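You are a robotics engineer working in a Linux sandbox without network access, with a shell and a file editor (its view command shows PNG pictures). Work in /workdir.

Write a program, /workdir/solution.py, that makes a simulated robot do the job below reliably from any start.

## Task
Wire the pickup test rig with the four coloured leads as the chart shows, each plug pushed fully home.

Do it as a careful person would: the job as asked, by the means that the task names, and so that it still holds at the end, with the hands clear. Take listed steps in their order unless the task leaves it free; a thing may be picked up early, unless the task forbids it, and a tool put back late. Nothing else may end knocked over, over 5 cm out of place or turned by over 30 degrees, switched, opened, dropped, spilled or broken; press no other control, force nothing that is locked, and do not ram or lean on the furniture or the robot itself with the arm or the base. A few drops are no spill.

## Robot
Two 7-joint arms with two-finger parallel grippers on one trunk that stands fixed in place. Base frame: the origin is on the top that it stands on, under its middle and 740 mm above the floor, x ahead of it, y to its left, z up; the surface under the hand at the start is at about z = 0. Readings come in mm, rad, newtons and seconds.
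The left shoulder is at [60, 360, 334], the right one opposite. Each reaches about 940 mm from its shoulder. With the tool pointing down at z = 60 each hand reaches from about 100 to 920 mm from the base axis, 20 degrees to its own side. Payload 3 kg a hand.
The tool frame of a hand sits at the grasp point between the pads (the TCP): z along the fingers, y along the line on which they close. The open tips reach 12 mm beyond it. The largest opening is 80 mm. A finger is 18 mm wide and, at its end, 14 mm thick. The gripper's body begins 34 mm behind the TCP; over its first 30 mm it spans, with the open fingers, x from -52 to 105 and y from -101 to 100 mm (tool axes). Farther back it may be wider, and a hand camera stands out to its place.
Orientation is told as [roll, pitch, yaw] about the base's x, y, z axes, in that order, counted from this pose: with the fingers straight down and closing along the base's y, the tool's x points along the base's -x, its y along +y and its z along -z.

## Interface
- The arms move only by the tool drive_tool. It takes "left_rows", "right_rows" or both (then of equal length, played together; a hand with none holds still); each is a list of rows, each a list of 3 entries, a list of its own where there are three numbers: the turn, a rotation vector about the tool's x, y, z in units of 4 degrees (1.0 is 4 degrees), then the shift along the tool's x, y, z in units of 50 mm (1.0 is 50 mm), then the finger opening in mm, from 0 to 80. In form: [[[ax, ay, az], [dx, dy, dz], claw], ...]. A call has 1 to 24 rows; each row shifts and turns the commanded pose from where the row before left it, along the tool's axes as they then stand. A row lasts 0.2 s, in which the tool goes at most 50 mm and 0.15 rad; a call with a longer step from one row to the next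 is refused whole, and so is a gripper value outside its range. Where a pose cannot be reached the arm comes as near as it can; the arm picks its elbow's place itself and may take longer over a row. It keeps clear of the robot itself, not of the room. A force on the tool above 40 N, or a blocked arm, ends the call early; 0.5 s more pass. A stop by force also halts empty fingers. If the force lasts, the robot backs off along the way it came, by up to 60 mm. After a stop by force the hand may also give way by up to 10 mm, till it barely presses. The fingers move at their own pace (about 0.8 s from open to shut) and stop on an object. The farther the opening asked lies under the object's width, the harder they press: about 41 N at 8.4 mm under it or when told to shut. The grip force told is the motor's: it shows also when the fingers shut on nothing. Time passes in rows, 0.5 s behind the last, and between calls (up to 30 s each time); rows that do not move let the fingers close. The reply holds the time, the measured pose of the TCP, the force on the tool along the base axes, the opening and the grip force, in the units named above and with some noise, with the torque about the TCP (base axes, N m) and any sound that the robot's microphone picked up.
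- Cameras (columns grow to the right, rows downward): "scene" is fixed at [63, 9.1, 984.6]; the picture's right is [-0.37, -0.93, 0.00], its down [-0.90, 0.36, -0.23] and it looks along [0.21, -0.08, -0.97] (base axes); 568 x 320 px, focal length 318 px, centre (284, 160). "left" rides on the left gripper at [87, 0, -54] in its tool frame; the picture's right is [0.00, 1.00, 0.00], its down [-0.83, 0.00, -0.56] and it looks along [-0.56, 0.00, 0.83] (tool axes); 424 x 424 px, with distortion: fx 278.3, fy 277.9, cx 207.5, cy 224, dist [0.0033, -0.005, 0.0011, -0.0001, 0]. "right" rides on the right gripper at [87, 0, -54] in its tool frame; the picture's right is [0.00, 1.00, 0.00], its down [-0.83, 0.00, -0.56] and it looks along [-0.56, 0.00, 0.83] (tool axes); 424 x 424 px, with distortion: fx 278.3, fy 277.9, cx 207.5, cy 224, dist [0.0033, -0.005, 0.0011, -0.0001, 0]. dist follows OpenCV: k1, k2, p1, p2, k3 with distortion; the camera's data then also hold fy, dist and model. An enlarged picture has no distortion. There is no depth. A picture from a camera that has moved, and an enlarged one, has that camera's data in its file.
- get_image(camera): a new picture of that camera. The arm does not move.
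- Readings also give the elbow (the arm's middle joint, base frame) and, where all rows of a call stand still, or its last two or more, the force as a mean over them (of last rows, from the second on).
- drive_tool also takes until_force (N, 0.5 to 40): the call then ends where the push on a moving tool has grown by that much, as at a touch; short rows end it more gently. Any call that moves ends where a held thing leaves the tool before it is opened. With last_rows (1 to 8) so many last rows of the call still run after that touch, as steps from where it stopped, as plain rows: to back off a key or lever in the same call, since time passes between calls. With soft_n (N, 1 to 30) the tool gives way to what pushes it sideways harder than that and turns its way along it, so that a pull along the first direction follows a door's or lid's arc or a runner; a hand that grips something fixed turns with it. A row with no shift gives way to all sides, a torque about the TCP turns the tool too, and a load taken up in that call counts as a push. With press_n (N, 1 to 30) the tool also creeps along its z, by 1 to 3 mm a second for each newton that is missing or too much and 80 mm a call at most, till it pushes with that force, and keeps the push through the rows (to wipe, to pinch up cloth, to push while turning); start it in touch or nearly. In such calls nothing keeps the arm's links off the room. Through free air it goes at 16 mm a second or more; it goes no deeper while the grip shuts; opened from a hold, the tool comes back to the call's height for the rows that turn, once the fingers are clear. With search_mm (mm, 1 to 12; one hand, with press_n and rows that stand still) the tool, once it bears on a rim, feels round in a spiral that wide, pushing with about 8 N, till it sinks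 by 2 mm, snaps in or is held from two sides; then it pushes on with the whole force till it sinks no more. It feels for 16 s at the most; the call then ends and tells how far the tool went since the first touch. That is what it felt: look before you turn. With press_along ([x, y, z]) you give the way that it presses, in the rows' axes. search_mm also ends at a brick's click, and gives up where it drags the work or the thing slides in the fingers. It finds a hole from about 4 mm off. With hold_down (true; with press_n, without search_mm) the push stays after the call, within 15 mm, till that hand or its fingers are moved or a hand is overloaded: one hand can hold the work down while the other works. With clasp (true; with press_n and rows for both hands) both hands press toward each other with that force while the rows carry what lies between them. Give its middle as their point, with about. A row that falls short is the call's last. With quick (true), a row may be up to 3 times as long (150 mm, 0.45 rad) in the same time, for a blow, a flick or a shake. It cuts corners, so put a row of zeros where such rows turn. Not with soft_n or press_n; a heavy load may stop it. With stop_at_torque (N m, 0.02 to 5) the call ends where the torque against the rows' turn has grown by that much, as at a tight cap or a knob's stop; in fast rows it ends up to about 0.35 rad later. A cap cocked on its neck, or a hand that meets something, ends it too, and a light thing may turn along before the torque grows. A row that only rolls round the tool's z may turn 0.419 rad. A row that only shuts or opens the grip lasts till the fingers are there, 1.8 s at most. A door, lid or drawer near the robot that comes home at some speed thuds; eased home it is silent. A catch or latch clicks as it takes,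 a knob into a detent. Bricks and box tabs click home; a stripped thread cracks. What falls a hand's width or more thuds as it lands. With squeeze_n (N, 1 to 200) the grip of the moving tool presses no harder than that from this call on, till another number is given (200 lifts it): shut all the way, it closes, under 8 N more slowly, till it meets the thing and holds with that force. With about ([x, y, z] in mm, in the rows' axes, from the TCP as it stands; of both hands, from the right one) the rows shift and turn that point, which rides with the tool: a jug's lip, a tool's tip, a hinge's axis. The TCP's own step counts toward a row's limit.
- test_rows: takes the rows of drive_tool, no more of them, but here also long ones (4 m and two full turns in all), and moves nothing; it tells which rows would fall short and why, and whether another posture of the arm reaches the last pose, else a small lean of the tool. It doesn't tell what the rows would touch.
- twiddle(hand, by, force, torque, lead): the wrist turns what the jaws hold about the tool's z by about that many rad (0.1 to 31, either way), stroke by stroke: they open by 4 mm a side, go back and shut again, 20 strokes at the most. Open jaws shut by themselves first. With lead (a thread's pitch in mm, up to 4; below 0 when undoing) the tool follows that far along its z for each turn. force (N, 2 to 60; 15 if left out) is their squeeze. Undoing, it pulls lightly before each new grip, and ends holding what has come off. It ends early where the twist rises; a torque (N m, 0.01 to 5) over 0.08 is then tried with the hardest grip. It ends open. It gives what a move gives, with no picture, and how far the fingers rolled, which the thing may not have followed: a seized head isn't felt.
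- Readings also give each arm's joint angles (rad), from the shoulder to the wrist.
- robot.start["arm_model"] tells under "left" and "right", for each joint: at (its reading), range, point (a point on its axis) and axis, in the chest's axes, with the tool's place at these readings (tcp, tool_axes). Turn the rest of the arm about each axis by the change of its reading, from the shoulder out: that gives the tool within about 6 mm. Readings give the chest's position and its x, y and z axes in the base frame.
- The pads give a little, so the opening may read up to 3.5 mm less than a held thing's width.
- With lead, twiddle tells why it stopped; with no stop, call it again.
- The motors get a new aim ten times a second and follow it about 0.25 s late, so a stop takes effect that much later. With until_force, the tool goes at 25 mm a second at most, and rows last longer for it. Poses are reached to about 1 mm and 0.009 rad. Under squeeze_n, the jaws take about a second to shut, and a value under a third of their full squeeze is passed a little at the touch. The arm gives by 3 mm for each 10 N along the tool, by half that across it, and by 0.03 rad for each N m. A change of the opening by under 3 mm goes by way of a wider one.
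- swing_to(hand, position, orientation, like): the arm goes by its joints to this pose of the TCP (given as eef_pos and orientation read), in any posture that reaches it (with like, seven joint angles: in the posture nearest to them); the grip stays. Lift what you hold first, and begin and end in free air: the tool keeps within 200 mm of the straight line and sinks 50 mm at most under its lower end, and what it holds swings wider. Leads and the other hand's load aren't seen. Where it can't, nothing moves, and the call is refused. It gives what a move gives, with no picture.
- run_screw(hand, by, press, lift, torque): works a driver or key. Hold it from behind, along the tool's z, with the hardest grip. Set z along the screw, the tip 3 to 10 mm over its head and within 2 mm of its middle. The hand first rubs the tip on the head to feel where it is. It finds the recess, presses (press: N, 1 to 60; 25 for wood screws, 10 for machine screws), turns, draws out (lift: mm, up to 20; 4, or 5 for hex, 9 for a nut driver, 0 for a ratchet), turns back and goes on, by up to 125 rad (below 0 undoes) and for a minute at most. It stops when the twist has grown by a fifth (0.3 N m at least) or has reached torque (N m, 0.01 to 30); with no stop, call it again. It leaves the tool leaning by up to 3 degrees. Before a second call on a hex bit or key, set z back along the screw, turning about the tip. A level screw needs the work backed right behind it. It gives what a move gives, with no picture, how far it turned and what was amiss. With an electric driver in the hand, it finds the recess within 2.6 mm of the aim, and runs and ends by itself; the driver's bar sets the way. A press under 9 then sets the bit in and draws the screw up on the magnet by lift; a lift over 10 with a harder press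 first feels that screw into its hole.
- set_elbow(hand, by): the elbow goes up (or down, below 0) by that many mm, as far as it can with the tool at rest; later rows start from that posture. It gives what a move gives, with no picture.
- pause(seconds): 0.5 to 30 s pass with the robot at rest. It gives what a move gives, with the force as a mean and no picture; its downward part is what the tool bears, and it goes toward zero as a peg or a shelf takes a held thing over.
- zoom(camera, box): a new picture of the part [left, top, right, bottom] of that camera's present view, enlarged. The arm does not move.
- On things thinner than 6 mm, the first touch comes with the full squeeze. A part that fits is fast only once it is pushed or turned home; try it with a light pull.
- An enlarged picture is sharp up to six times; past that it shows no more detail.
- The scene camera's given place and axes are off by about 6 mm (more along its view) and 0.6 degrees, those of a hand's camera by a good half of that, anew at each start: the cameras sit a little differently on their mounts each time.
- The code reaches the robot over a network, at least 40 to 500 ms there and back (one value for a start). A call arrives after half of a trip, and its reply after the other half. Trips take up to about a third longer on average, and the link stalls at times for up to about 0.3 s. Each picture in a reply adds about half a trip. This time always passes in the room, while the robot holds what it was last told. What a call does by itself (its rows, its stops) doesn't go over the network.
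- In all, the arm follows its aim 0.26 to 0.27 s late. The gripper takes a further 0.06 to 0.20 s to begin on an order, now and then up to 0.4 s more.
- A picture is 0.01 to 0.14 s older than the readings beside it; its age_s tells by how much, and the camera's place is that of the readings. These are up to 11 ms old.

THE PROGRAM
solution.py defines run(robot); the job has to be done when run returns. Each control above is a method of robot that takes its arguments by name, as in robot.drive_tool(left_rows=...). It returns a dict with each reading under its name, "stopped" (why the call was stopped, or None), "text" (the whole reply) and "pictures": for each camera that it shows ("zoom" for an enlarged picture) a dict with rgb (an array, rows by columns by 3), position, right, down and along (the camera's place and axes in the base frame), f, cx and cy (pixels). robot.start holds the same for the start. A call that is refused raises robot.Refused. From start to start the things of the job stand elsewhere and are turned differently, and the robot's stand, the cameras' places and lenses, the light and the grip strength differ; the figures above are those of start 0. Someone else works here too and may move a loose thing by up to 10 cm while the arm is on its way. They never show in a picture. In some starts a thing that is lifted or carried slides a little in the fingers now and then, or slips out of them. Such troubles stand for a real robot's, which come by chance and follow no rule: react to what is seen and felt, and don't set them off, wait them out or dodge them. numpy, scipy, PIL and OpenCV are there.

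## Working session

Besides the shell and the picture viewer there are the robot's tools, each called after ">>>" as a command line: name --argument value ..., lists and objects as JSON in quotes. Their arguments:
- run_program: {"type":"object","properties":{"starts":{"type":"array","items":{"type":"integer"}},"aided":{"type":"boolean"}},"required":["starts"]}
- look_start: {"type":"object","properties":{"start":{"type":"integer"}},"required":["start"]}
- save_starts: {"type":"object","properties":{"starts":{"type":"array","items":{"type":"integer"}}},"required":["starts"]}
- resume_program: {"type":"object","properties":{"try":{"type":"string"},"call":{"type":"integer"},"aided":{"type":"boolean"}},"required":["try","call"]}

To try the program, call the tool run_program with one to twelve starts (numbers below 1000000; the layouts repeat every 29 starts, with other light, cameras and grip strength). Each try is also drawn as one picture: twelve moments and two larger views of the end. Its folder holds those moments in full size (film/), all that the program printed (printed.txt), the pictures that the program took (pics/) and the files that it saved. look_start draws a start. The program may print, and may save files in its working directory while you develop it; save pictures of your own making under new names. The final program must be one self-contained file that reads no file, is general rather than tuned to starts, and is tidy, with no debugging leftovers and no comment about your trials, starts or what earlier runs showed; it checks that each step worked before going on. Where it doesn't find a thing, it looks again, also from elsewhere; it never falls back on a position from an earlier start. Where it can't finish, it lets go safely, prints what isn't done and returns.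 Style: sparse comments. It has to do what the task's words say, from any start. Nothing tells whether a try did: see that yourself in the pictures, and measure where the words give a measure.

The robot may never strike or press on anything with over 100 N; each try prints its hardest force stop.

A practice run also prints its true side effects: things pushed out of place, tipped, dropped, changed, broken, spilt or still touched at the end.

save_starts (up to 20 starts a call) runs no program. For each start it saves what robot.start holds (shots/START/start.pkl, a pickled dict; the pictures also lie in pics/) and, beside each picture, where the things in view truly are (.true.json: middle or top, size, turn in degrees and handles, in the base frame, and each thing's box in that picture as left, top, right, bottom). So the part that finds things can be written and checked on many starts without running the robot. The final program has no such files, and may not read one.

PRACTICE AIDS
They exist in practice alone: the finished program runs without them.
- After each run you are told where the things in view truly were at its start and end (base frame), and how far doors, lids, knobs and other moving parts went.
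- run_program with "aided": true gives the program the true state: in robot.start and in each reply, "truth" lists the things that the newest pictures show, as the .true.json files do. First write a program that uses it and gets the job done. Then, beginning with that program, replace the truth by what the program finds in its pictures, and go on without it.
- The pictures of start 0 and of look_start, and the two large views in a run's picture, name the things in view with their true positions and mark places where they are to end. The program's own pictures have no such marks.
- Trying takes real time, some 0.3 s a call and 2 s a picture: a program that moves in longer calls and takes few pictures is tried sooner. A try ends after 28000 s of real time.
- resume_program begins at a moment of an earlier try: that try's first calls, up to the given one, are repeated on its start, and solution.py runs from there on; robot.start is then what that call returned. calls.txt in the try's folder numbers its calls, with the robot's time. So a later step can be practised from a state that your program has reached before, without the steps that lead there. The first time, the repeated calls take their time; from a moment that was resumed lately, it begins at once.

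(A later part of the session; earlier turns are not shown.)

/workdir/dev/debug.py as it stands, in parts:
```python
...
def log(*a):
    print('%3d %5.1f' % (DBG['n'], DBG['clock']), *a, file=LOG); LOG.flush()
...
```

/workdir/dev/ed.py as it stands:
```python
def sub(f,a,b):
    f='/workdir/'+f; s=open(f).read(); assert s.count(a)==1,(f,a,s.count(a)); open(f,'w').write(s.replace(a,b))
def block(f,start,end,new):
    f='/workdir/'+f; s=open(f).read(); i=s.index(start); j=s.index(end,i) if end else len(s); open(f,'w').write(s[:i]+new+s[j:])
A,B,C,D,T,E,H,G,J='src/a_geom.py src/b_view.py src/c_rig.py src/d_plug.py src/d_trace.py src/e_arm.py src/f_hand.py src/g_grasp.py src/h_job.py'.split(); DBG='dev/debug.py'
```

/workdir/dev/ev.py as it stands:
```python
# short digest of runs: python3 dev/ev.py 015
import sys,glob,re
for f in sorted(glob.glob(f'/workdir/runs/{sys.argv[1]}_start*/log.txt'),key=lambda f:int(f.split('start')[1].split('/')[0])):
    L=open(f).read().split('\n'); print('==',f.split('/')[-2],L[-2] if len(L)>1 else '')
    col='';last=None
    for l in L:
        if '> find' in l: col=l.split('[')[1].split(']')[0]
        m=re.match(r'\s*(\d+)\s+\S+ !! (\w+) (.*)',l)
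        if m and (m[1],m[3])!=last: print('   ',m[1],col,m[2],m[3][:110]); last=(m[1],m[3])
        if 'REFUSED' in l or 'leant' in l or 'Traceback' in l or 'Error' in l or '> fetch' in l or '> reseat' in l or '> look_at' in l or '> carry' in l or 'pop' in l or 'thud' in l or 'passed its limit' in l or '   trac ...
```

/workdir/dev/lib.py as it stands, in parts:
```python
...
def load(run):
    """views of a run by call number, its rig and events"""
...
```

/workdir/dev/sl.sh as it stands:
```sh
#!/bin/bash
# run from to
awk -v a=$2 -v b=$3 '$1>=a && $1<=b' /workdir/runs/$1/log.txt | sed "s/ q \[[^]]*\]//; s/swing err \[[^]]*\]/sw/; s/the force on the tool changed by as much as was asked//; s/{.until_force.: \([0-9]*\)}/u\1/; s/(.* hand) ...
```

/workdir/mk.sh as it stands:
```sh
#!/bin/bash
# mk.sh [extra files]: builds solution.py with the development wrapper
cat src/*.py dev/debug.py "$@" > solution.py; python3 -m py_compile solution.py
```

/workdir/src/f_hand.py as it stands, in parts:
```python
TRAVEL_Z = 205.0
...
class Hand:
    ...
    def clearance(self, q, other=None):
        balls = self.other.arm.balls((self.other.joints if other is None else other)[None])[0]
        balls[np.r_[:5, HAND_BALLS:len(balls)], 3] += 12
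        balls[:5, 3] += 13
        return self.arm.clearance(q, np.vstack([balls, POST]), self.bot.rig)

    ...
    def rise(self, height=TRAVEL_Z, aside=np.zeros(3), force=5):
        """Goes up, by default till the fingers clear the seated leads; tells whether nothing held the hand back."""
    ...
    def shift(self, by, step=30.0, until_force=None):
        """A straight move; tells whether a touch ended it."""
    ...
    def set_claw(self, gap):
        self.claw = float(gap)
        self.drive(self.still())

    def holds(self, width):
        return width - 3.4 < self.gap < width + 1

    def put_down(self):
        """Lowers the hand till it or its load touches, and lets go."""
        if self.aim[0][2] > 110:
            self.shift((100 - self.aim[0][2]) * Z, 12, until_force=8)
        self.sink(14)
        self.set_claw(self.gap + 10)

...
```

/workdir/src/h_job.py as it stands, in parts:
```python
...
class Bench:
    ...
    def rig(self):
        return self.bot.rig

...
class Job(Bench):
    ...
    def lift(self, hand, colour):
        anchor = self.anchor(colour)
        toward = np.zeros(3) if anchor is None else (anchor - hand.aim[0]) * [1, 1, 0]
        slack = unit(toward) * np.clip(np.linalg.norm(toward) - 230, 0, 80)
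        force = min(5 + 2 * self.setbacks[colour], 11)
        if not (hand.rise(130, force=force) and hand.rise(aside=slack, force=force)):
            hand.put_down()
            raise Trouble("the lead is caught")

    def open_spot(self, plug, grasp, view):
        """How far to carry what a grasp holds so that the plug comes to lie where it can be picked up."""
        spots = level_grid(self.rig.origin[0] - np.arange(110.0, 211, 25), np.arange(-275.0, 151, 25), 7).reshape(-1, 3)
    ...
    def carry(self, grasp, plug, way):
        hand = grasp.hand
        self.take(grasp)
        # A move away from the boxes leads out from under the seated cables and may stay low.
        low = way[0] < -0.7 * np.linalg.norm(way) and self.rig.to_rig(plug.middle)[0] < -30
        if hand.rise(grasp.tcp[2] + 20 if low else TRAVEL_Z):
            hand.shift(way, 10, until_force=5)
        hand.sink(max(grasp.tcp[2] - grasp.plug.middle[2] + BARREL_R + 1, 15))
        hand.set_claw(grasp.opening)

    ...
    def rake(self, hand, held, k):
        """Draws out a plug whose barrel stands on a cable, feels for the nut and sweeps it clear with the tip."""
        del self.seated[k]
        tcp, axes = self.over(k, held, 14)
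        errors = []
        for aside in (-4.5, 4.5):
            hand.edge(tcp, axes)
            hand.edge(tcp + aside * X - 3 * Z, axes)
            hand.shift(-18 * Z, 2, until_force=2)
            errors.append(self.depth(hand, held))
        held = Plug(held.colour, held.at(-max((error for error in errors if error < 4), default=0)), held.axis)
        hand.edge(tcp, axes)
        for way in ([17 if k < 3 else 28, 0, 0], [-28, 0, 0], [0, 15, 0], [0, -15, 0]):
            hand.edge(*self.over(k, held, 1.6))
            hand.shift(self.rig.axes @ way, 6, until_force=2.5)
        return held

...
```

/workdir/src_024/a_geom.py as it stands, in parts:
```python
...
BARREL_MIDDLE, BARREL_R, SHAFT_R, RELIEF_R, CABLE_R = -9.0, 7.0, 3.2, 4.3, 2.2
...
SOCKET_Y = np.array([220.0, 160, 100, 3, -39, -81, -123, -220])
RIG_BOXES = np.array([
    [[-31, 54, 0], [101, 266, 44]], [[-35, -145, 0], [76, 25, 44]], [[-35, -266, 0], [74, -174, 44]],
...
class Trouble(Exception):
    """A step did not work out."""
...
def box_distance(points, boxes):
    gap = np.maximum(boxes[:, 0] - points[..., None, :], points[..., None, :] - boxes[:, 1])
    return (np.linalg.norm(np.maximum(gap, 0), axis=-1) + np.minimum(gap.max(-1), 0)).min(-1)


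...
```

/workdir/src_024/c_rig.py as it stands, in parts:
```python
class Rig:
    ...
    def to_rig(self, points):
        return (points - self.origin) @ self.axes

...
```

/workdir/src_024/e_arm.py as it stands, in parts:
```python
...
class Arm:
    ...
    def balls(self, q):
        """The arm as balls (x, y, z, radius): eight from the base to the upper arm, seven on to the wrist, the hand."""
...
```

```bash
cd /workdir && python3 - <<'E'
exec(open('dev/ed.py').read())
sub(H,"\n        balls[:5, 3] += 13","")
sub(J,"""            hand.put_down()
            raise Trouble("the lead is caught")
""","""            hand.put_down()
            raise Trouble("the lead is caught")
        if not hand.holds(2 * SHAFT_R):
            raise Trouble("the plug slipped out")
""")
E
grep -l 'left the tool' runs/02[0-8]_start*/log.txt; grep -h '!!' runs/02[3468]_start*/log.txt | awk '{$1="";$2="";print}' | sort | uniq -c | sort -rn; python3 - <<'E'
# jumps of resting plugs between looks while nothing of that lead was handled
import pickle,glob,numpy as np,re
for d in sorted(glob.glob('/workdir/runs/02[346]_start*')):
    V=pickle.load(open(d+'/dbg.pkl','rb'))['views']; L=open(d+'/log.txt').read()
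    last={}
    for v in V:
        if v['tag']=='look_again':
            for c in ('white','yellow','red','blue'):
                now=[np.array(t[1]) for t in v['truth'] if t[0]==c and t[1][2]<20]; old=last.get(c,[])
                j=[min(np.linalg.norm(p-o) for o in old) for p in now] if old else []
                if j and max(j)>8: print(d[-11:],v['n'],c,np.round(j),now)
        if v['tag']=='step':
            if v['hand']=='left': last={}
            for t in v['truth']: last.setdefault(t[0],[]).append(np.array(t[1]))
E
```

```text
runs/024_start4/log.txt
runs/026_start24/log.txt
      5   !! take the fingers came down on something
      5   !! look_again there is no room for the fingers
      4   !! wire the left arm found no way
      4   !! look_again the left arm found no way
      3   !! wire there is no room for the fingers
      3   !! take the fingers did not close on what they should
      3   !! reseat the plug did not find the socket
      3   !! relocate the plug is not where it was seen
      3   !! relocate the fingers did not close on what they should
      3   !! relocate the fingers came down on something
      3   !! plug_in the plug did not find the socket
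      3   !! look_again the plug is not where it was seen
      3   !! fetch there is no room for the fingers
      3   !! fetch the plug is not where it was seen
      3   !! fetch the fingers did not close on what they should
      3   !! fetch the fingers came down on something
      3   !! carry the fingers did not close on what they should
      3   !! carry the fingers came down on something
      2   !! wire the fingers came down on something
      2   !! take the left hand fell short
      2   !! relocate there is no room for the fingers
      2   !! relocate the left hand fell short
      2   !! fetch the left hand fell short
      2   !! carry the left hand fell short
      1   !! wire the right hand was stopped: stopped (right hand): the force on the tool passed its limit at 40 N (the readings are from after the stop); the commanded pose is now the measured one
      1   !! wire the right arm has no free way
      1   !! wire the plug slipped out
      1   !! wire the left hand was stopped: stopped (left hand): the force on the tool passed its limit at 51 N (the readings are from after the stop); the commanded pose is now the measured one
      1   !! wire the left hand was stopped: stopped (left hand): the force on the tool passed its limit at 40 N (the readings are from after the stop); the commanded pose is now the measured one
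      1   !! take the right hand was stopped: stopped (right hand): the force on the tool passed its limit at 40 N (the readings are from after the stop); the commanded pose is now the measured one
      1   !! take the left hand was stopped: stopped (left hand): the force on the tool passed its limit at 51 N (the readings are from after the stop); the commanded pose is now the measured one
      1   !! take the left hand was stopped: stopped (left hand): the force on the tool passed its limit at 40 N (the readings are from after the stop); the commanded pose is now the measured one
      1   !! hand_over the right arm has no free way
      1   !! hand_over the plug slipped out
      1   !! fetch the right hand was stopped: stopped (right hand): the force on the tool passed its limit at 40 N (the readings are from after the stop); the commanded pose is now the measured one
```

```bash
cd /workdir && dev/sl.sh 026_start24 103 128 160 | grep -v height | head -30; python3 - <<'E'
import pickle,glob,numpy as np,json
for d in sorted(glob.glob('/workdir/runs/02[346]_start*')):
    s=int(d.split('start')[1]); V=pickle.load(open(d+'/dbg.pkl','rb'))['views']
    first={}
    for v in V:
        if v['tag']=='step': break
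        for t in v['truth']:
            l=first.setdefault(t[0],[])
            if not any(np.linalg.norm(np.array(t[1])-o)<6 for o in l): l.append(np.array(t[1]))
    for c,l in first.items():
        if len(l)>2: print(d[-11:],c,l)
E
```

```text
103 156.8 plan <white [ 362.1 -217.5 7. ] [-0.114 0.993 0. ] 0.95> <G left [ 358.2 -227. 23.1] (34.0, 0, 44.0, ([ 0. , 0. , -0.4]), 5.6)> 0.1s
103 156.8 < look_again <G left [ 358.2 -227. 23.1] (34.0, 0, 44.0, ([ 0. , 0. , -0.4]), 5.6)>
103 156.8 > carry [<G left [ 358.2 -227. 23.1] (34.0, 0, 44.0, ([ 0. , 0. , -0.4]), 5.6)> <white [ 362.5 -217.4 7. ] [-0.121 0.993 0. ] 0.87> [-62.8 67.4 0. ]]
103 156.8 > take [<G left [ 358.2 -227. 23.1] (34.0, 0, 44.0, ([ 0. , 0. , -0.4]), 5.6)>]
104 159.4 . l 0 sw [ 358.7 -227.6 59.4] F [ 0.1 -0.7 -0.2] g 43.7
105 162.1 . l 10 u4 [ 358.4 -226.9 23.2] F [-0.5 -0.5 0.2] g 43.7
106 163.3 . l 1 [ 358.8 -227.3 25.3] F [-0.5 1.1 4. ] g 31.1
107 164.3 . l 16 u5 [ 357.5 -226. 26.7] F [-0.3 -0.4 0.4] g 28.6 stopped in row 2 the held thing left the tool
108 172.1 . l 15 u5 [ 359.6 -227.7 205.5] F [-0.3 -0.5 0.4] g 28.6
109 176.4 . l 10 u5 [ 295.7 -160.2 204.9] F [ 0.3 -0.5 0.9] g 28.6
110 184.3 . l 24 u4 [ 296.5 -159.8 24.6] F [0.2 0.2 0.7] g 28.6
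111 185.5 . l 1 [ 296.3 -159.9 24.5] F [-0.9 0.8 0.1] g 43.6
112 193.3 . l 16 u5 [ 296.1 -161.1 206.3] F [ 0.2 -0.5 -0.9] g 43.6
113 198.2 . l 0 sw [419.6 330.4 500.1] F [-0.9 1. -1. ] g 43.6
114 199.4 . l 1 [419.6 330.2 500. ] F [ 0.2 0.2 -0.3] g 79.7
116 199.4 seated [7] {}
118 199.4 > find [white]
```

```bash
cd /workdir && python3 - <<'E'
exec(open('dev/ed.py').read())
sub(J,"""        if hand.rise(grasp.tcp[2] + 20 if low else TRAVEL_Z):
            hand.shift(way, 10, until_force=5)
""","""        free = hand.rise(grasp.tcp[2] + 20 if low else TRAVEL_Z)
        if not hand.holds(grasp.grip.width):
            hand.set_claw(grasp.opening)
            raise Trouble("the lead slipped out")
        if free:
            hand.shift(way, 10, until_force=5)
""")
sub(J,"""        for way in ([17 if k < 3 else 28, 0, 0], [-28, 0, 0], [0, 15, 0], [0, -15, 0]):
""","""        room = box_distance(self.rig.to_rig(self.rig.sockets[k]), RIG_BOXES[3:]) - 5
        for way in (min(room, 28) * X, -28 * X, 15 * Y, -15 * Y):
""")
sub(A,"""RIG_BOXES = np.array([""","""# The three boxes, then the pickups and the knob that stand on them.
RIG_BOXES = np.array([""")
E
./mk.sh
```

```text
(no output)
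```

>>> run_program --starts '[29,30,31,32,36,37,39,42,45,46,50,93]' --aided true

```text
start 29: the program ran to its end; ended at 747 s after 432 calls; force stops 0; side effects: none; picture: runs/029_start29/film.png
truly, at the start (base frame, mm): red patch lead middle [102.0, 62.0, 3.0]; red jack plug middle [156.0, -64.0, 7.0], turned -141.0 degrees; red jack plug middle [190.0, -43.0, 7.0], turned 9.0 degrees; yellow patch lead middle [330.0, 149.0, 3.0]; yellow jack plug middle [279.0, 22.0, 7.0], turned 173.0 degrees; yellow jack plug middle [318.0, 12.0, 7.0], turned 179.0 degrees; blue patch lead middle [281.0, -370.0, 5.0]; blue jack plug middle [206.0, -256.0, 7.0], turned 28.0 degrees; blue jack plug middle [238.0, -239.0, 7.0], turned 24.0 degrees; white patch lead middle [283.0, -360.0, 6.0]; white jack plug middle [283.0, -230.0, 8.0], turned 172.0 degrees; white jack plug middle [316.0, -228.0, 7.0], turned 161.0 degrees; wiring chart middle [612.0, -164.0, 133.0], turned -91.0 degrees
truly, at the end (base frame, mm): red patch lead middle [376.0, 10.0, 98.0]; red jack plug middle [410.0, -109.0, 51.0], turned -88.0 degrees; red jack plug middle [410.0, 150.0, 51.0], turned 51.0 degrees; yellow patch lead middle [363.0, -19.0, 74.0]; yellow jack plug middle [410.0, -151.0, 51.0], turned 26.0 degrees; yellow jack plug middle [410.0, 90.0, 51.0], turned 91.0 degrees; blue patch lead middle [349.0, -44.0, 99.0]; blue jack plug middle [410.0, 30.0, 51.0], turned 93.0 degrees; blue jack plug middle [410.0, -67.0, 51.0], turned -86.0 degrees; white patch lead middle [346.0, -254.0, 126.0]; white jack plug middle [410.0, -193.0, 51.0], turned -138.0 degrees; white jack plug middle [410.0, -290.0, 51.0], turned -89.0 degrees
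All plugs are home.
{'white': 2}

start 30: the program ran to its end; ended at 634 s after 366 calls; force stops 0; side effects: none; picture: runs/029_start30/film.png
truly, at the start (base frame, mm): red patch lead middle [163.0, 44.0, 3.0]; red jack plug middle [139.0, -91.0, 7.0], turned -175.0 degrees; red jack plug middle [179.0, -92.0, 7.0], turned -24.0 degrees; yellow patch lead middle [348.0, 126.0, 3.0]; yellow jack plug middle [300.0, 1.0, 7.0], turned 164.0 degrees; yellow jack plug middle [337.0, -12.0, 7.0], turned 170.0 degrees; blue patch lead middle [236.0, -269.0, 3.0]; blue jack plug middle [219.0, -133.0, 7.0], turned -10.0 degrees; blue jack plug middle [259.0, -134.0, 7.0], turned -16.0 degrees; white patch lead middle [347.0, -304.0, 3.0]; white jack plug middle [303.0, -178.0, 7.0], turned 14.0 degrees; white jack plug middle [341.0, -166.0, 7.0], turned 13.0 degrees; wiring chart middle [629.0, 18.0, 133.0], turned -91.0 degrees; pickup cover middle [385.0, 355.0, 17.0], turned -90.0 degrees
truly, at the end (base frame, mm): red patch lead middle [382.0, 17.0, 133.0]; red jack plug middle [410.0, 150.0, 51.0], turned -153.0 degrees; red jack plug middle [410.0, -109.0, 51.0], turned -100.0 degrees; yellow patch lead middle [363.0, -20.0, 73.0]; yellow jack plug middle [410.0, -151.0, 51.0], turned 16.0 degrees; yellow jack plug middle [410.0, 90.0, 51.0], turned 90.0 degrees; blue patch lead middle [379.0, -79.0, 133.0]; blue jack plug middle [410.0, -67.0, 51.0], turned 92.0 degrees; blue jack plug middle [410.0, 30.0, 51.0], turned 64.0 degrees; white patch lead middle [355.0, -215.0, 151.0]; white jack plug middle [410.0, -193.0, 51.0], turned 153.0 degrees; white jack plug middle [410.0, -290.0, 51.0], turned 85.0 degrees
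All plugs are home.
{}

start 31: the program ran to its end; ended at 709 s after 425 calls; force stops 0; side effects: none; picture: runs/029_start31/film.png
truly, at the start (base frame, mm): red patch lead middle [208.0, 126.0, 3.0]; red jack plug middle [175.0, -7.0, 7.0], turned -179.0 degrees; red jack plug middle [214.0, -11.0, 7.0], turned -29.0 degrees; yellow patch lead middle [361.0, 108.0, 3.0]; yellow jack plug middle [324.0, -10.0, 7.0], turned 153.0 degrees; yellow jack plug middle [358.0, -31.0, 7.0], turned -62.0 degrees; blue patch lead middle [266.0, -348.0, 3.0]; blue jack plug middle [204.0, -226.0, 7.0], turned 10.0 degrees; blue jack plug middle [242.0, -213.0, 7.0], turned 4.0 degrees; white patch lead middle [331.0, -311.0, 3.0]; white jack plug middle [310.0, -176.0, 7.0], turned -7.0 degrees; white jack plug middle [350.0, -175.0, 7.0], turned -7.0 degrees; wiring chart middle [597.0, -196.0, 133.0], turned -92.0 degrees
truly, at the end (base frame, mm): red patch lead middle [359.0, 30.0, 91.0]; red jack plug middle [410.0, -109.0, 51.0], turned 2.0 degrees; red jack plug middle [410.0, 150.0, 51.0], turned 85.0 degrees; yellow patch lead middle [368.0, -18.0, 86.0]; yellow jack plug middle [410.0, 90.0, 51.0], turned 89.0 degrees; yellow jack plug middle [410.0, -151.0, 51.0], turned 97.0 degrees; blue patch lead middle [366.0, -18.0, 153.0]; blue jack plug middle [410.0, -67.0, 51.0], turned 87.0 degrees; blue jack plug middle [410.0, 30.0, 51.0], turned -63.0 degrees; white patch lead middle [358.0, -243.0, 153.0]; white jack plug middle [410.0, -290.0, 51.0], turned 93.0 degrees; white jack plug middle [410.0, -193.0, 51.0], turned 61.0 degrees
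All plugs are home.
{'white': 1, 'yellow': 1}

start 32: the program ran to its end; ended at 691 s after 362 calls; force stops 0; side effects: none; picture: runs/029_start32/film.png
truly, at the start (base frame, mm): red patch lead middle [269.0, 145.0, 5.0]; red jack plug middle [201.0, 28.0, 7.0], turned -24.0 degrees; red jack plug middle [237.0, 11.0, 7.0], turned -18.0 degrees; yellow patch lead middle [274.0, 163.0, 5.0]; yellow jack plug middle [304.0, 28.0, 7.0], turned -174.0 degrees; yellow jack plug middle [339.0, 46.0, 7.0], turned -158.0 degrees; blue patch lead middle [211.0, -366.0, 3.0]; blue jack plug middle [196.0, -229.0, 7.0], turned -11.0 degrees; blue jack plug middle [236.0, -231.0, 7.0], turned -17.0 degrees; white patch lead middle [351.0, -268.0, 3.0]; white jack plug middle [299.0, -153.0, 7.0], turned 30.0 degrees; white jack plug middle [333.0, -131.0, 7.0], turned 25.0 degrees; wiring chart middle [615.0, -77.0, 133.0], turned -91.0 degrees
truly, at the end (base frame, mm): red patch lead middle [358.0, 28.0, 87.0]; red jack plug middle [410.0, -109.0, 51.0], turned 3.0 degrees; red jack plug middle [410.0, 150.0, 51.0], turned 88.0 degrees; yellow patch lead middle [372.0, -26.0, 80.0]; yellow jack plug middle [410.0, 90.0, 51.0], turned 93.0 degrees; yellow jack plug middle [410.0, -151.0, 51.0], turned 157.0 degrees; blue patch lead middle [345.0, -54.0, 122.0]; blue jack plug middle [410.0, 30.0, 51.0], turned 112.0 degrees; blue jack plug middle [410.0, -67.0, 51.0], turned 94.0 degrees; white patch lead middle [345.0, -266.0, 96.0]; white jack plug middle [410.0, -290.0, 51.0], turned 119.0 degrees; white jack plug middle [410.0, -193.0, 51.0], turned 93.0 degrees
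All plugs are home.
{}

start 36: the program ran to its end; ended at 711 s after 394 calls; force stops 0; side effects: none; picture: runs/029_start36/film.png
truly, at the start (base frame, mm): red patch lead middle [63.0, 94.0, 3.0]; red jack plug middle [110.0, -35.0, 7.0], turned -145.0 degrees; red jack plug middle [145.0, -16.0, 7.0], turned 5.0 degrees; yellow patch lead middle [198.0, 126.0, 3.0]; yellow jack plug middle [257.0, 3.0, 7.0], turned -139.0 degrees; yellow jack plug middle [290.0, 25.0, 7.0], turned -133.0 degrees; blue patch lead middle [194.0, -340.0, 3.0]; blue jack plug middle [176.0, -204.0, 7.0], turned -9.0 degrees; blue jack plug middle [216.0, -204.0, 7.0], turned -15.0 degrees; white patch lead middle [268.0, -308.0, 3.0]; white jack plug middle [264.0, -171.0, 7.0], turned -14.0 degrees; white jack plug middle [304.0, -176.0, 7.0], turned -14.0 degrees; wiring chart middle [547.0, -165.0, 133.0], turned -95.0 degrees
truly, at the end (base frame, mm): red patch lead middle [309.0, 31.0, 85.0]; red jack plug middle [360.0, -109.0, 51.0], turned 2.0 degrees; red jack plug middle [360.0, 150.0, 51.0], turned 91.0 degrees; yellow patch lead middle [325.0, -28.0, 79.0]; yellow jack plug middle [360.0, 90.0, 51.0], turned 90.0 degrees; yellow jack plug middle [360.0, -151.0, 51.0], turned 144.0 degrees; blue patch lead middle [293.0, -43.0, 135.0]; blue jack plug middle [360.0, 30.0, 51.0], turned 86.0 degrees; blue jack plug middle [360.0, -67.0, 51.0], turned 89.0 degrees; white patch lead middle [304.0, -249.0, 147.0]; white jack plug middle [360.0, -290.0, 51.0], turned 87.0 degrees; white jack plug middle [360.0, -193.0, 51.0], turned 62.0 degrees
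All plugs are home.
{'white': 1}

start 37: the program ran to its end; ended at 696 s after 434 calls; force stops 0; side effects: none; picture: runs/029_start37/film.png
truly, at the start (base frame, mm): red patch lead middle [238.0, 119.0, 3.0]; red jack plug middle [173.0, -1.0, 7.0], turned 167.0 degrees; red jack plug middle [210.0, -15.0, 7.0], turned -43.0 degrees; yellow patch lead middle [326.0, 111.0, 3.0]; yellow jack plug middle [286.0, -20.0, 7.0], turned 178.0 degrees; yellow jack plug middle [325.0, -26.0, 7.0], turned -176.0 degrees; blue patch lead middle [230.0, -289.0, 4.0]; blue jack plug middle [214.0, -157.0, 7.0], turned -11.0 degrees; blue jack plug middle [258.0, -151.0, 7.0], turned 1.0 degrees; white patch lead middle [241.0, -308.0, 5.0]; white jack plug middle [309.0, -189.0, 7.0], turned 99.0 degrees; white jack plug middle [341.0, -215.0, 7.0], turned 143.0 degrees; wiring chart middle [612.0, -139.0, 133.0], turned -94.0 degrees; pickup cover middle [385.0, 355.0, 17.0], turned -90.0 degrees
truly, at the end (base frame, mm): red patch lead middle [364.0, 28.0, 80.0]; red jack plug middle [410.0, -109.0, 51.0], turned 13.0 degrees; red jack plug middle [410.0, 150.0, 51.0], turned 91.0 degrees; yellow patch lead middle [368.0, -17.0, 67.0]; yellow jack plug middle [410.0, -151.0, 51.0], turned 7.0 degrees; yellow jack plug middle [410.0, 90.0, 51.0], turned 92.0 degrees; blue patch lead middle [358.0, -28.0, 156.0]; blue jack plug middle [410.0, -67.0, 51.0], turned 87.0 degrees; blue jack plug middle [410.0, 30.0, 51.0], turned 3.0 degrees; white patch lead middle [351.0, -255.0, 142.0]; white jack plug middle [410.0, -290.0, 51.0], turned 90.0 degrees; white jack plug middle [410.0, -193.0, 51.0], turned 47.0 degrees
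All plugs are home.
{'white': 1, 'red': 1}

start 39: the program ran to its end; ended at 641 s after 385 calls; force stops 0; side effects: none; picture: runs/029_start39/film.png
truly, at the start (base frame, mm): red patch lead middle [274.0, 172.0, 3.0]; red jack plug middle [206.0, 54.0, 7.0], turned 167.0 degrees; red jack plug middle [243.0, 39.0, 7.0], turned -47.0 degrees; yellow patch lead middle [351.0, 109.0, 3.0]; yellow jack plug middle [322.0, -15.0, 7.0], turned 165.0 degrees; yellow jack plug middle [359.0, -28.0, 7.0], turned -37.0 degrees; blue patch lead middle [229.0, -340.0, 3.0]; blue jack plug middle [178.0, -212.0, 7.0], turned 5.0 degrees; blue jack plug middle [217.0, -203.0, 7.0], turned -1.0 degrees; white patch lead middle [332.0, -296.0, 3.0]; white jack plug middle [297.0, -168.0, 7.0], turned 11.0 degrees; white jack plug middle [336.0, -158.0, 7.0], turned 10.0 degrees; wiring chart middle [627.0, -77.0, 133.0], turned -92.0 degrees
truly, at the end (base frame, mm): red patch lead middle [360.0, 28.0, 87.0]; red jack plug middle [410.0, -109.0, 51.0], turned 13.0 degrees; red jack plug middle [410.0, 150.0, 51.0], turned 88.0 degrees; yellow patch lead middle [374.0, -21.0, 77.0]; yellow jack plug middle [410.0, 90.0, 51.0], turned 91.0 degrees; yellow jack plug middle [410.0, -151.0, 51.0], turned 122.0 degrees; blue patch lead middle [356.0, -25.0, 145.0]; blue jack plug middle [410.0, -67.0, 51.0], turned 90.0 degrees; blue jack plug middle [410.0, 30.0, 51.0], turned -64.0 degrees; white patch lead middle [346.0, -243.0, 136.0]; white jack plug middle [410.0, -193.0, 51.0], turned 173.0 degrees; white jack plug middle [410.0, -290.0, 51.0], turned 86.0 degrees
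All plugs are home.
{'yellow': 1}

start 42: the program ran to its end; ended at 796 s after 403 calls; force stops 0; side effects: none; picture: runs/029_start42/film.png
truly, at the start (base frame, mm): red patch lead middle [159.0, 150.0, 3.0]; red jack plug middle [197.0, 18.0, 7.0], turned -148.0 degrees; red jack plug middle [233.0, 35.0, 7.0], turned 2.0 degrees; yellow patch lead middle [302.0, 142.0, 3.0]; yellow jack plug middle [314.0, 6.0, 7.0], turned -160.0 degrees; yellow jack plug middle [353.0, 15.0, 7.0], turned -153.0 degrees; blue patch lead middle [212.0, -248.0, 4.0]; blue jack plug middle [201.0, -109.0, 7.0], turned 177.0 degrees; blue jack plug middle [239.0, -117.0, 7.0], turned 177.0 degrees; white patch lead middle [243.0, -233.0, 6.0]; white jack plug middle [272.0, -110.0, 8.0], turned 161.0 degrees; white jack plug middle [306.0, -107.0, 7.0], turned 153.0 degrees; wiring chart middle [613.0, 6.0, 133.0], turned -88.0 degrees
truly, at the end (base frame, mm): red patch lead middle [359.0, 29.0, 89.0]; red jack plug middle [410.0, -109.0, 51.0], turned 11.0 degrees; red jack plug middle [410.0, 150.0, 51.0], turned 90.0 degrees; yellow patch lead middle [373.0, -26.0, 79.0]; yellow jack plug middle [410.0, 90.0, 51.0], turned 89.0 degrees; yellow jack plug middle [410.0, -151.0, 51.0], turned 135.0 degrees; blue patch lead middle [389.0, -89.0, 90.0]; blue jack plug middle [410.0, 30.0, 51.0], turned 134.0 degrees; blue jack plug middle [410.0, -67.0, 51.0], turned 173.0 degrees; white patch lead middle [383.0, -226.0, 75.0]; white jack plug middle [410.0, -290.0, 51.0], turned -95.0 degrees; white jack plug middle [410.0, -193.0, 51.0], turned -100.0 degrees
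All plugs are home.
{'yellow': 1}

start 45: the program ran to its end; ended at 954 s after 497 calls; force stops 0; side effects: none; picture: runs/029_start45/film.png
truly, at the start (base frame, mm): red patch lead middle [264.0, 74.0, 5.0]; red jack plug middle [176.0, -34.0, 7.0], turned -27.0 degrees; red jack plug middle [214.0, -50.0, 7.0], turned -34.0 degrees; yellow patch lead middle [301.0, 125.0, 4.0]; yellow jack plug middle [319.0, -11.0, 7.0], turned -170.0 degrees; yellow jack plug middle [358.0, 1.0, 7.0], turned -162.0 degrees; blue patch lead middle [217.0, -427.0, 3.0]; blue jack plug middle [213.0, -290.0, 7.0], turned -16.0 degrees; blue jack plug middle [253.0, -294.0, 7.0], turned -28.0 degrees; white patch lead middle [288.0, -323.0, 3.0]; white jack plug middle [321.0, -189.0, 7.0], turned -35.0 degrees; white jack plug middle [355.0, -210.0, 7.0], turned 153.0 degrees; wiring chart middle [626.0, -144.0, 133.0], turned -89.0 degrees
truly, at the end (base frame, mm): red patch lead middle [379.0, -50.0, 107.0]; red jack plug middle [410.0, -159.0, 51.0], turned 94.0 degrees; red jack plug middle [410.0, 100.0, 51.0], turned -35.0 degrees; yellow patch lead middle [382.0, -67.0, 100.0]; yellow jack plug middle [410.0, 40.0, 51.0], turned 100.0 degrees; yellow jack plug middle [410.0, -201.0, 51.0], turned 152.0 degrees; blue patch lead middle [347.0, -97.0, 135.0]; blue jack plug middle [410.0, -20.0, 51.0], turned 104.0 degrees; blue jack plug middle [410.0, -117.0, 51.0], turned 91.0 degrees; white patch lead middle [451.0, -342.0, 86.0]; white jack plug middle [410.0, -243.0, 51.0], turned 86.0 degrees; white jack plug middle [410.0, -340.0, 51.0], turned 89.0 degrees
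All plugs are home.
{'white': 2, 'yellow': 1, 'blue': 1}

start 46: the program ran to its end; ended at 671 s after 392 calls; force stops 0; side effects: none; picture: runs/029_start46/film.png
truly, at the start (base frame, mm): red patch lead middle [190.0, 58.0, 5.0]; red jack plug middle [154.0, -71.0, 8.0], turned 10.0 degrees; red jack plug middle [207.0, -74.0, 7.0], turned -174.0 degrees; yellow patch lead middle [302.0, 127.0, 3.0]; yellow jack plug middle [317.0, -7.0, 7.0], turned -111.0 degrees; yellow jack plug middle [354.0, 0.0, 7.0], turned -126.0 degrees; blue patch lead middle [276.0, -334.0, 3.0]; blue jack plug middle [210.0, -214.0, 7.0], turned 11.0 degrees; blue jack plug middle [248.0, -200.0, 7.0], turned 5.0 degrees; white patch lead middle [358.0, -304.0, 24.0]; white jack plug middle [305.0, -186.0, 7.0], turned -158.0 degrees; white jack plug middle [343.0, -171.0, 7.0], turned -157.0 degrees; wiring chart middle [617.0, -187.0, 133.0], turned -93.0 degrees
truly, at the end (base frame, mm): red patch lead middle [436.0, -58.0, 86.0]; red jack plug middle [410.0, -159.0, 51.0], turned 62.0 degrees; red jack plug middle [410.0, 100.0, 51.0], turned 85.0 degrees; yellow patch lead middle [372.0, -79.0, 99.0]; yellow jack plug middle [410.0, 40.0, 51.0], turned 89.0 degrees; yellow jack plug middle [410.0, -201.0, 51.0], turned 131.0 degrees; blue patch lead middle [347.0, -95.0, 136.0]; blue jack plug middle [410.0, -20.0, 51.0], turned 100.0 degrees; blue jack plug middle [410.0, -117.0, 51.0], turned 93.0 degrees; white patch lead middle [365.0, -321.0, 69.0]; white jack plug middle [410.0, -340.0, 51.0], turned 136.0 degrees; white jack plug middle [410.0, -243.0, 51.0], turned 90.0 degrees
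All plugs are home.
{'yellow': 1}

start 50: the program ran to its end; ended at 979 s after 653 calls; force stops 0; side effects: none; picture: runs/029_start50/film.png
truly, at the start (base frame, mm): red patch lead middle [209.0, 125.0, 3.0]; red jack plug middle [219.0, -12.0, 7.0], turned -160.0 degrees; red jack plug middle [258.0, -3.0, 7.0], turned -10.0 degrees; yellow patch lead middle [326.0, 117.0, 3.0]; yellow jack plug middle [314.0, -19.0, 7.0], turned -170.0 degrees; yellow jack plug middle [354.0, -17.0, 7.0], turned -164.0 degrees; blue patch lead middle [297.0, -320.0, 3.0]; blue jack plug middle [211.0, -209.0, 7.0], turned 22.0 degrees; blue jack plug middle [257.0, -193.0, 7.0], turned -44.0 degrees; white patch lead middle [348.0, -267.0, 4.0]; white jack plug middle [312.0, -138.0, 7.0], turned -161.0 degrees; white jack plug middle [357.0, -127.0, 7.0], turned -175.0 degrees; wiring chart middle [604.0, -63.0, 133.0], turned -93.0 degrees; pickup cover middle [385.0, 355.0, 17.0], turned -90.0 degrees
truly, at the end (base frame, mm): red patch lead middle [360.0, 37.0, 87.0]; red jack plug middle [410.0, -109.0, 51.0], turned 1.0 degrees; red jack plug middle [410.0, 150.0, 51.0], turned 91.0 degrees; yellow patch lead middle [408.0, -28.0, 150.0]; yellow jack plug middle [410.0, 90.0, 51.0], turned 88.0 degrees; yellow jack plug middle [410.0, -151.0, 51.0], turned 178.0 degrees; blue patch lead middle [348.0, -36.0, 54.0]; blue jack plug middle [410.0, -67.0, 51.0], turned 90.0 degrees; blue jack plug middle [410.0, 30.0, 51.0], turned -21.0 degrees; white patch lead middle [445.0, -284.0, 84.0]; white jack plug middle [410.0, -193.0, 51.0], turned 89.0 degrees; white jack plug middle [410.0, -290.0, 51.0], turned 46.0 degrees
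All plugs are home.
{'white': 3, 'yellow': 6}

start 93: the program ran to its end; ended at 755 s after 459 calls; force stops 0; side effects: none; picture: runs/029_start93/film.png
truly, at the start (base frame, mm): red patch lead middle [234.0, 66.0, 3.0]; red jack plug middle [205.0, -68.0, 7.0], turned -177.0 degrees; red jack plug middle [245.0, -71.0, 7.0], turned -27.0 degrees; yellow patch lead middle [320.0, 117.0, 3.0]; yellow jack plug middle [309.0, -19.0, 7.0], turned -169.0 degrees; yellow jack plug middle [349.0, -17.0, 7.0], turned -163.0 degrees; blue patch lead middle [238.0, -430.0, 3.0]; blue jack plug middle [229.0, -294.0, 7.0], turned -13.0 degrees; blue jack plug middle [269.0, -297.0, 7.0], turned -19.0 degrees; white patch lead middle [320.0, -344.0, 3.0]; white jack plug middle [304.0, -208.0, 7.0], turned -10.0 degrees; white jack plug middle [344.0, -209.0, 7.0], turned -10.0 degrees; wiring chart middle [621.0, -17.0, 133.0], turned -94.0 degrees
truly, at the end (base frame, mm): red patch lead middle [358.0, -21.0, 87.0]; red jack plug middle [410.0, -159.0, 51.0], turned 17.0 degrees; red jack plug middle [410.0, 100.0, 51.0], turned 92.0 degrees; yellow patch lead middle [372.0, -74.0, 79.0]; yellow jack plug middle [410.0, 40.0, 51.0], turned 94.0 degrees; yellow jack plug middle [410.0, -201.0, 51.0], turned 152.0 degrees; blue patch lead middle [347.0, -101.0, 133.0]; blue jack plug middle [410.0, -20.0, 51.0], turned 119.0 degrees; blue jack plug middle [410.0, -117.0, 51.0], turned 88.0 degrees; white patch lead middle [348.0, -311.0, 88.0]; white jack plug middle [410.0, -340.0, 51.0], turned 92.0 degrees; white jack plug middle [410.0, -243.0, 51.0], turned 83.0 degrees
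All plugs are home.
{'yellow': 1, 'blue': 2}
```

```bash
cd /workdir; python3 dev/ev.py 029 | grep -v 'look_at\|> fetch\|\[-\?[0-9. ]*-\?[0-9. ]* -\?0\. *\]\]$' | cut -c1-130
```

```text
== 029_start29 432 744.8 real 1339
    121 white look_again there is no room for the fingers
    123 white wire there is no room for the fingers
== 029_start30 366 632.2 real 1161
== 029_start31 425 707.9 real 1229
== 029_start32 362 687.6 real 1133
== 029_start36 394 708.9 real 1217
== 029_start37 434 694.8 real 1234
    308 red fetch no red plug was found
== 029_start39 385 639.2 real 1120
== 029_start42 403 791.8 real 1304
== 029_start45 497 950.6 real 1541
    104 white look_again there is no room for the fingers
    106 white relocate there is no room for the fingers
   * white 127 219.1  127 219.1    trace 222 [ 365.8 -239.7   19.8] [ 405.8 -415.9   74.9] [20. 34. 45. 50. 54. 55. 65. 74.]
== 029_start46 392 669.6 real 1199
== 029_start50 653 977.3 real 1670
    325 white take the fingers came down on something
    327 white wire the fingers came down on something
    469 yellow look_again the plug is not where it was seen
    471 yellow relocate the plug is not where it was seen
    501 yellow look_again the plug is not where it was seen
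    503 yellow relocate the plug is not where it was seen
   * yellow 529 792.8  529 792.8    trace 222 [370.6  32.    6.4] [348.9 222.3  51.8] [ 6.  1.  7. 25. 42. 55. 64. 56.]
    536 yellow take the fingers did not close on what they should
    538 yellow carry the fingers did not close on what they should
    557 yellow look_again there is no room for the fingers
    559 yellow wire there is no room for the fingers
== 029_start93 459 753.6 real 1361
    373 blue take the fingers did not close on what they should
    375 blue wire the fingers did not close on what they should
```

```bash
cd /workdir && ls && wc -l src/*.py
```

```text
__pycache__
dev
mk.sh
pics
runs
shots
solution.py
src
src_022
src_023
src_024
start0
v
  104 src/a_geom.py
   86 src/b_view.py
   96 src/c_rig.py
   72 src/d_chart.py
  186 src/d_plug.py
   31 src/d_trace.py
  110 src/e_arm.py
  244 src/f_hand.py
  112 src/g_grasp.py
  557 src/h_job.py
 1598 total
```

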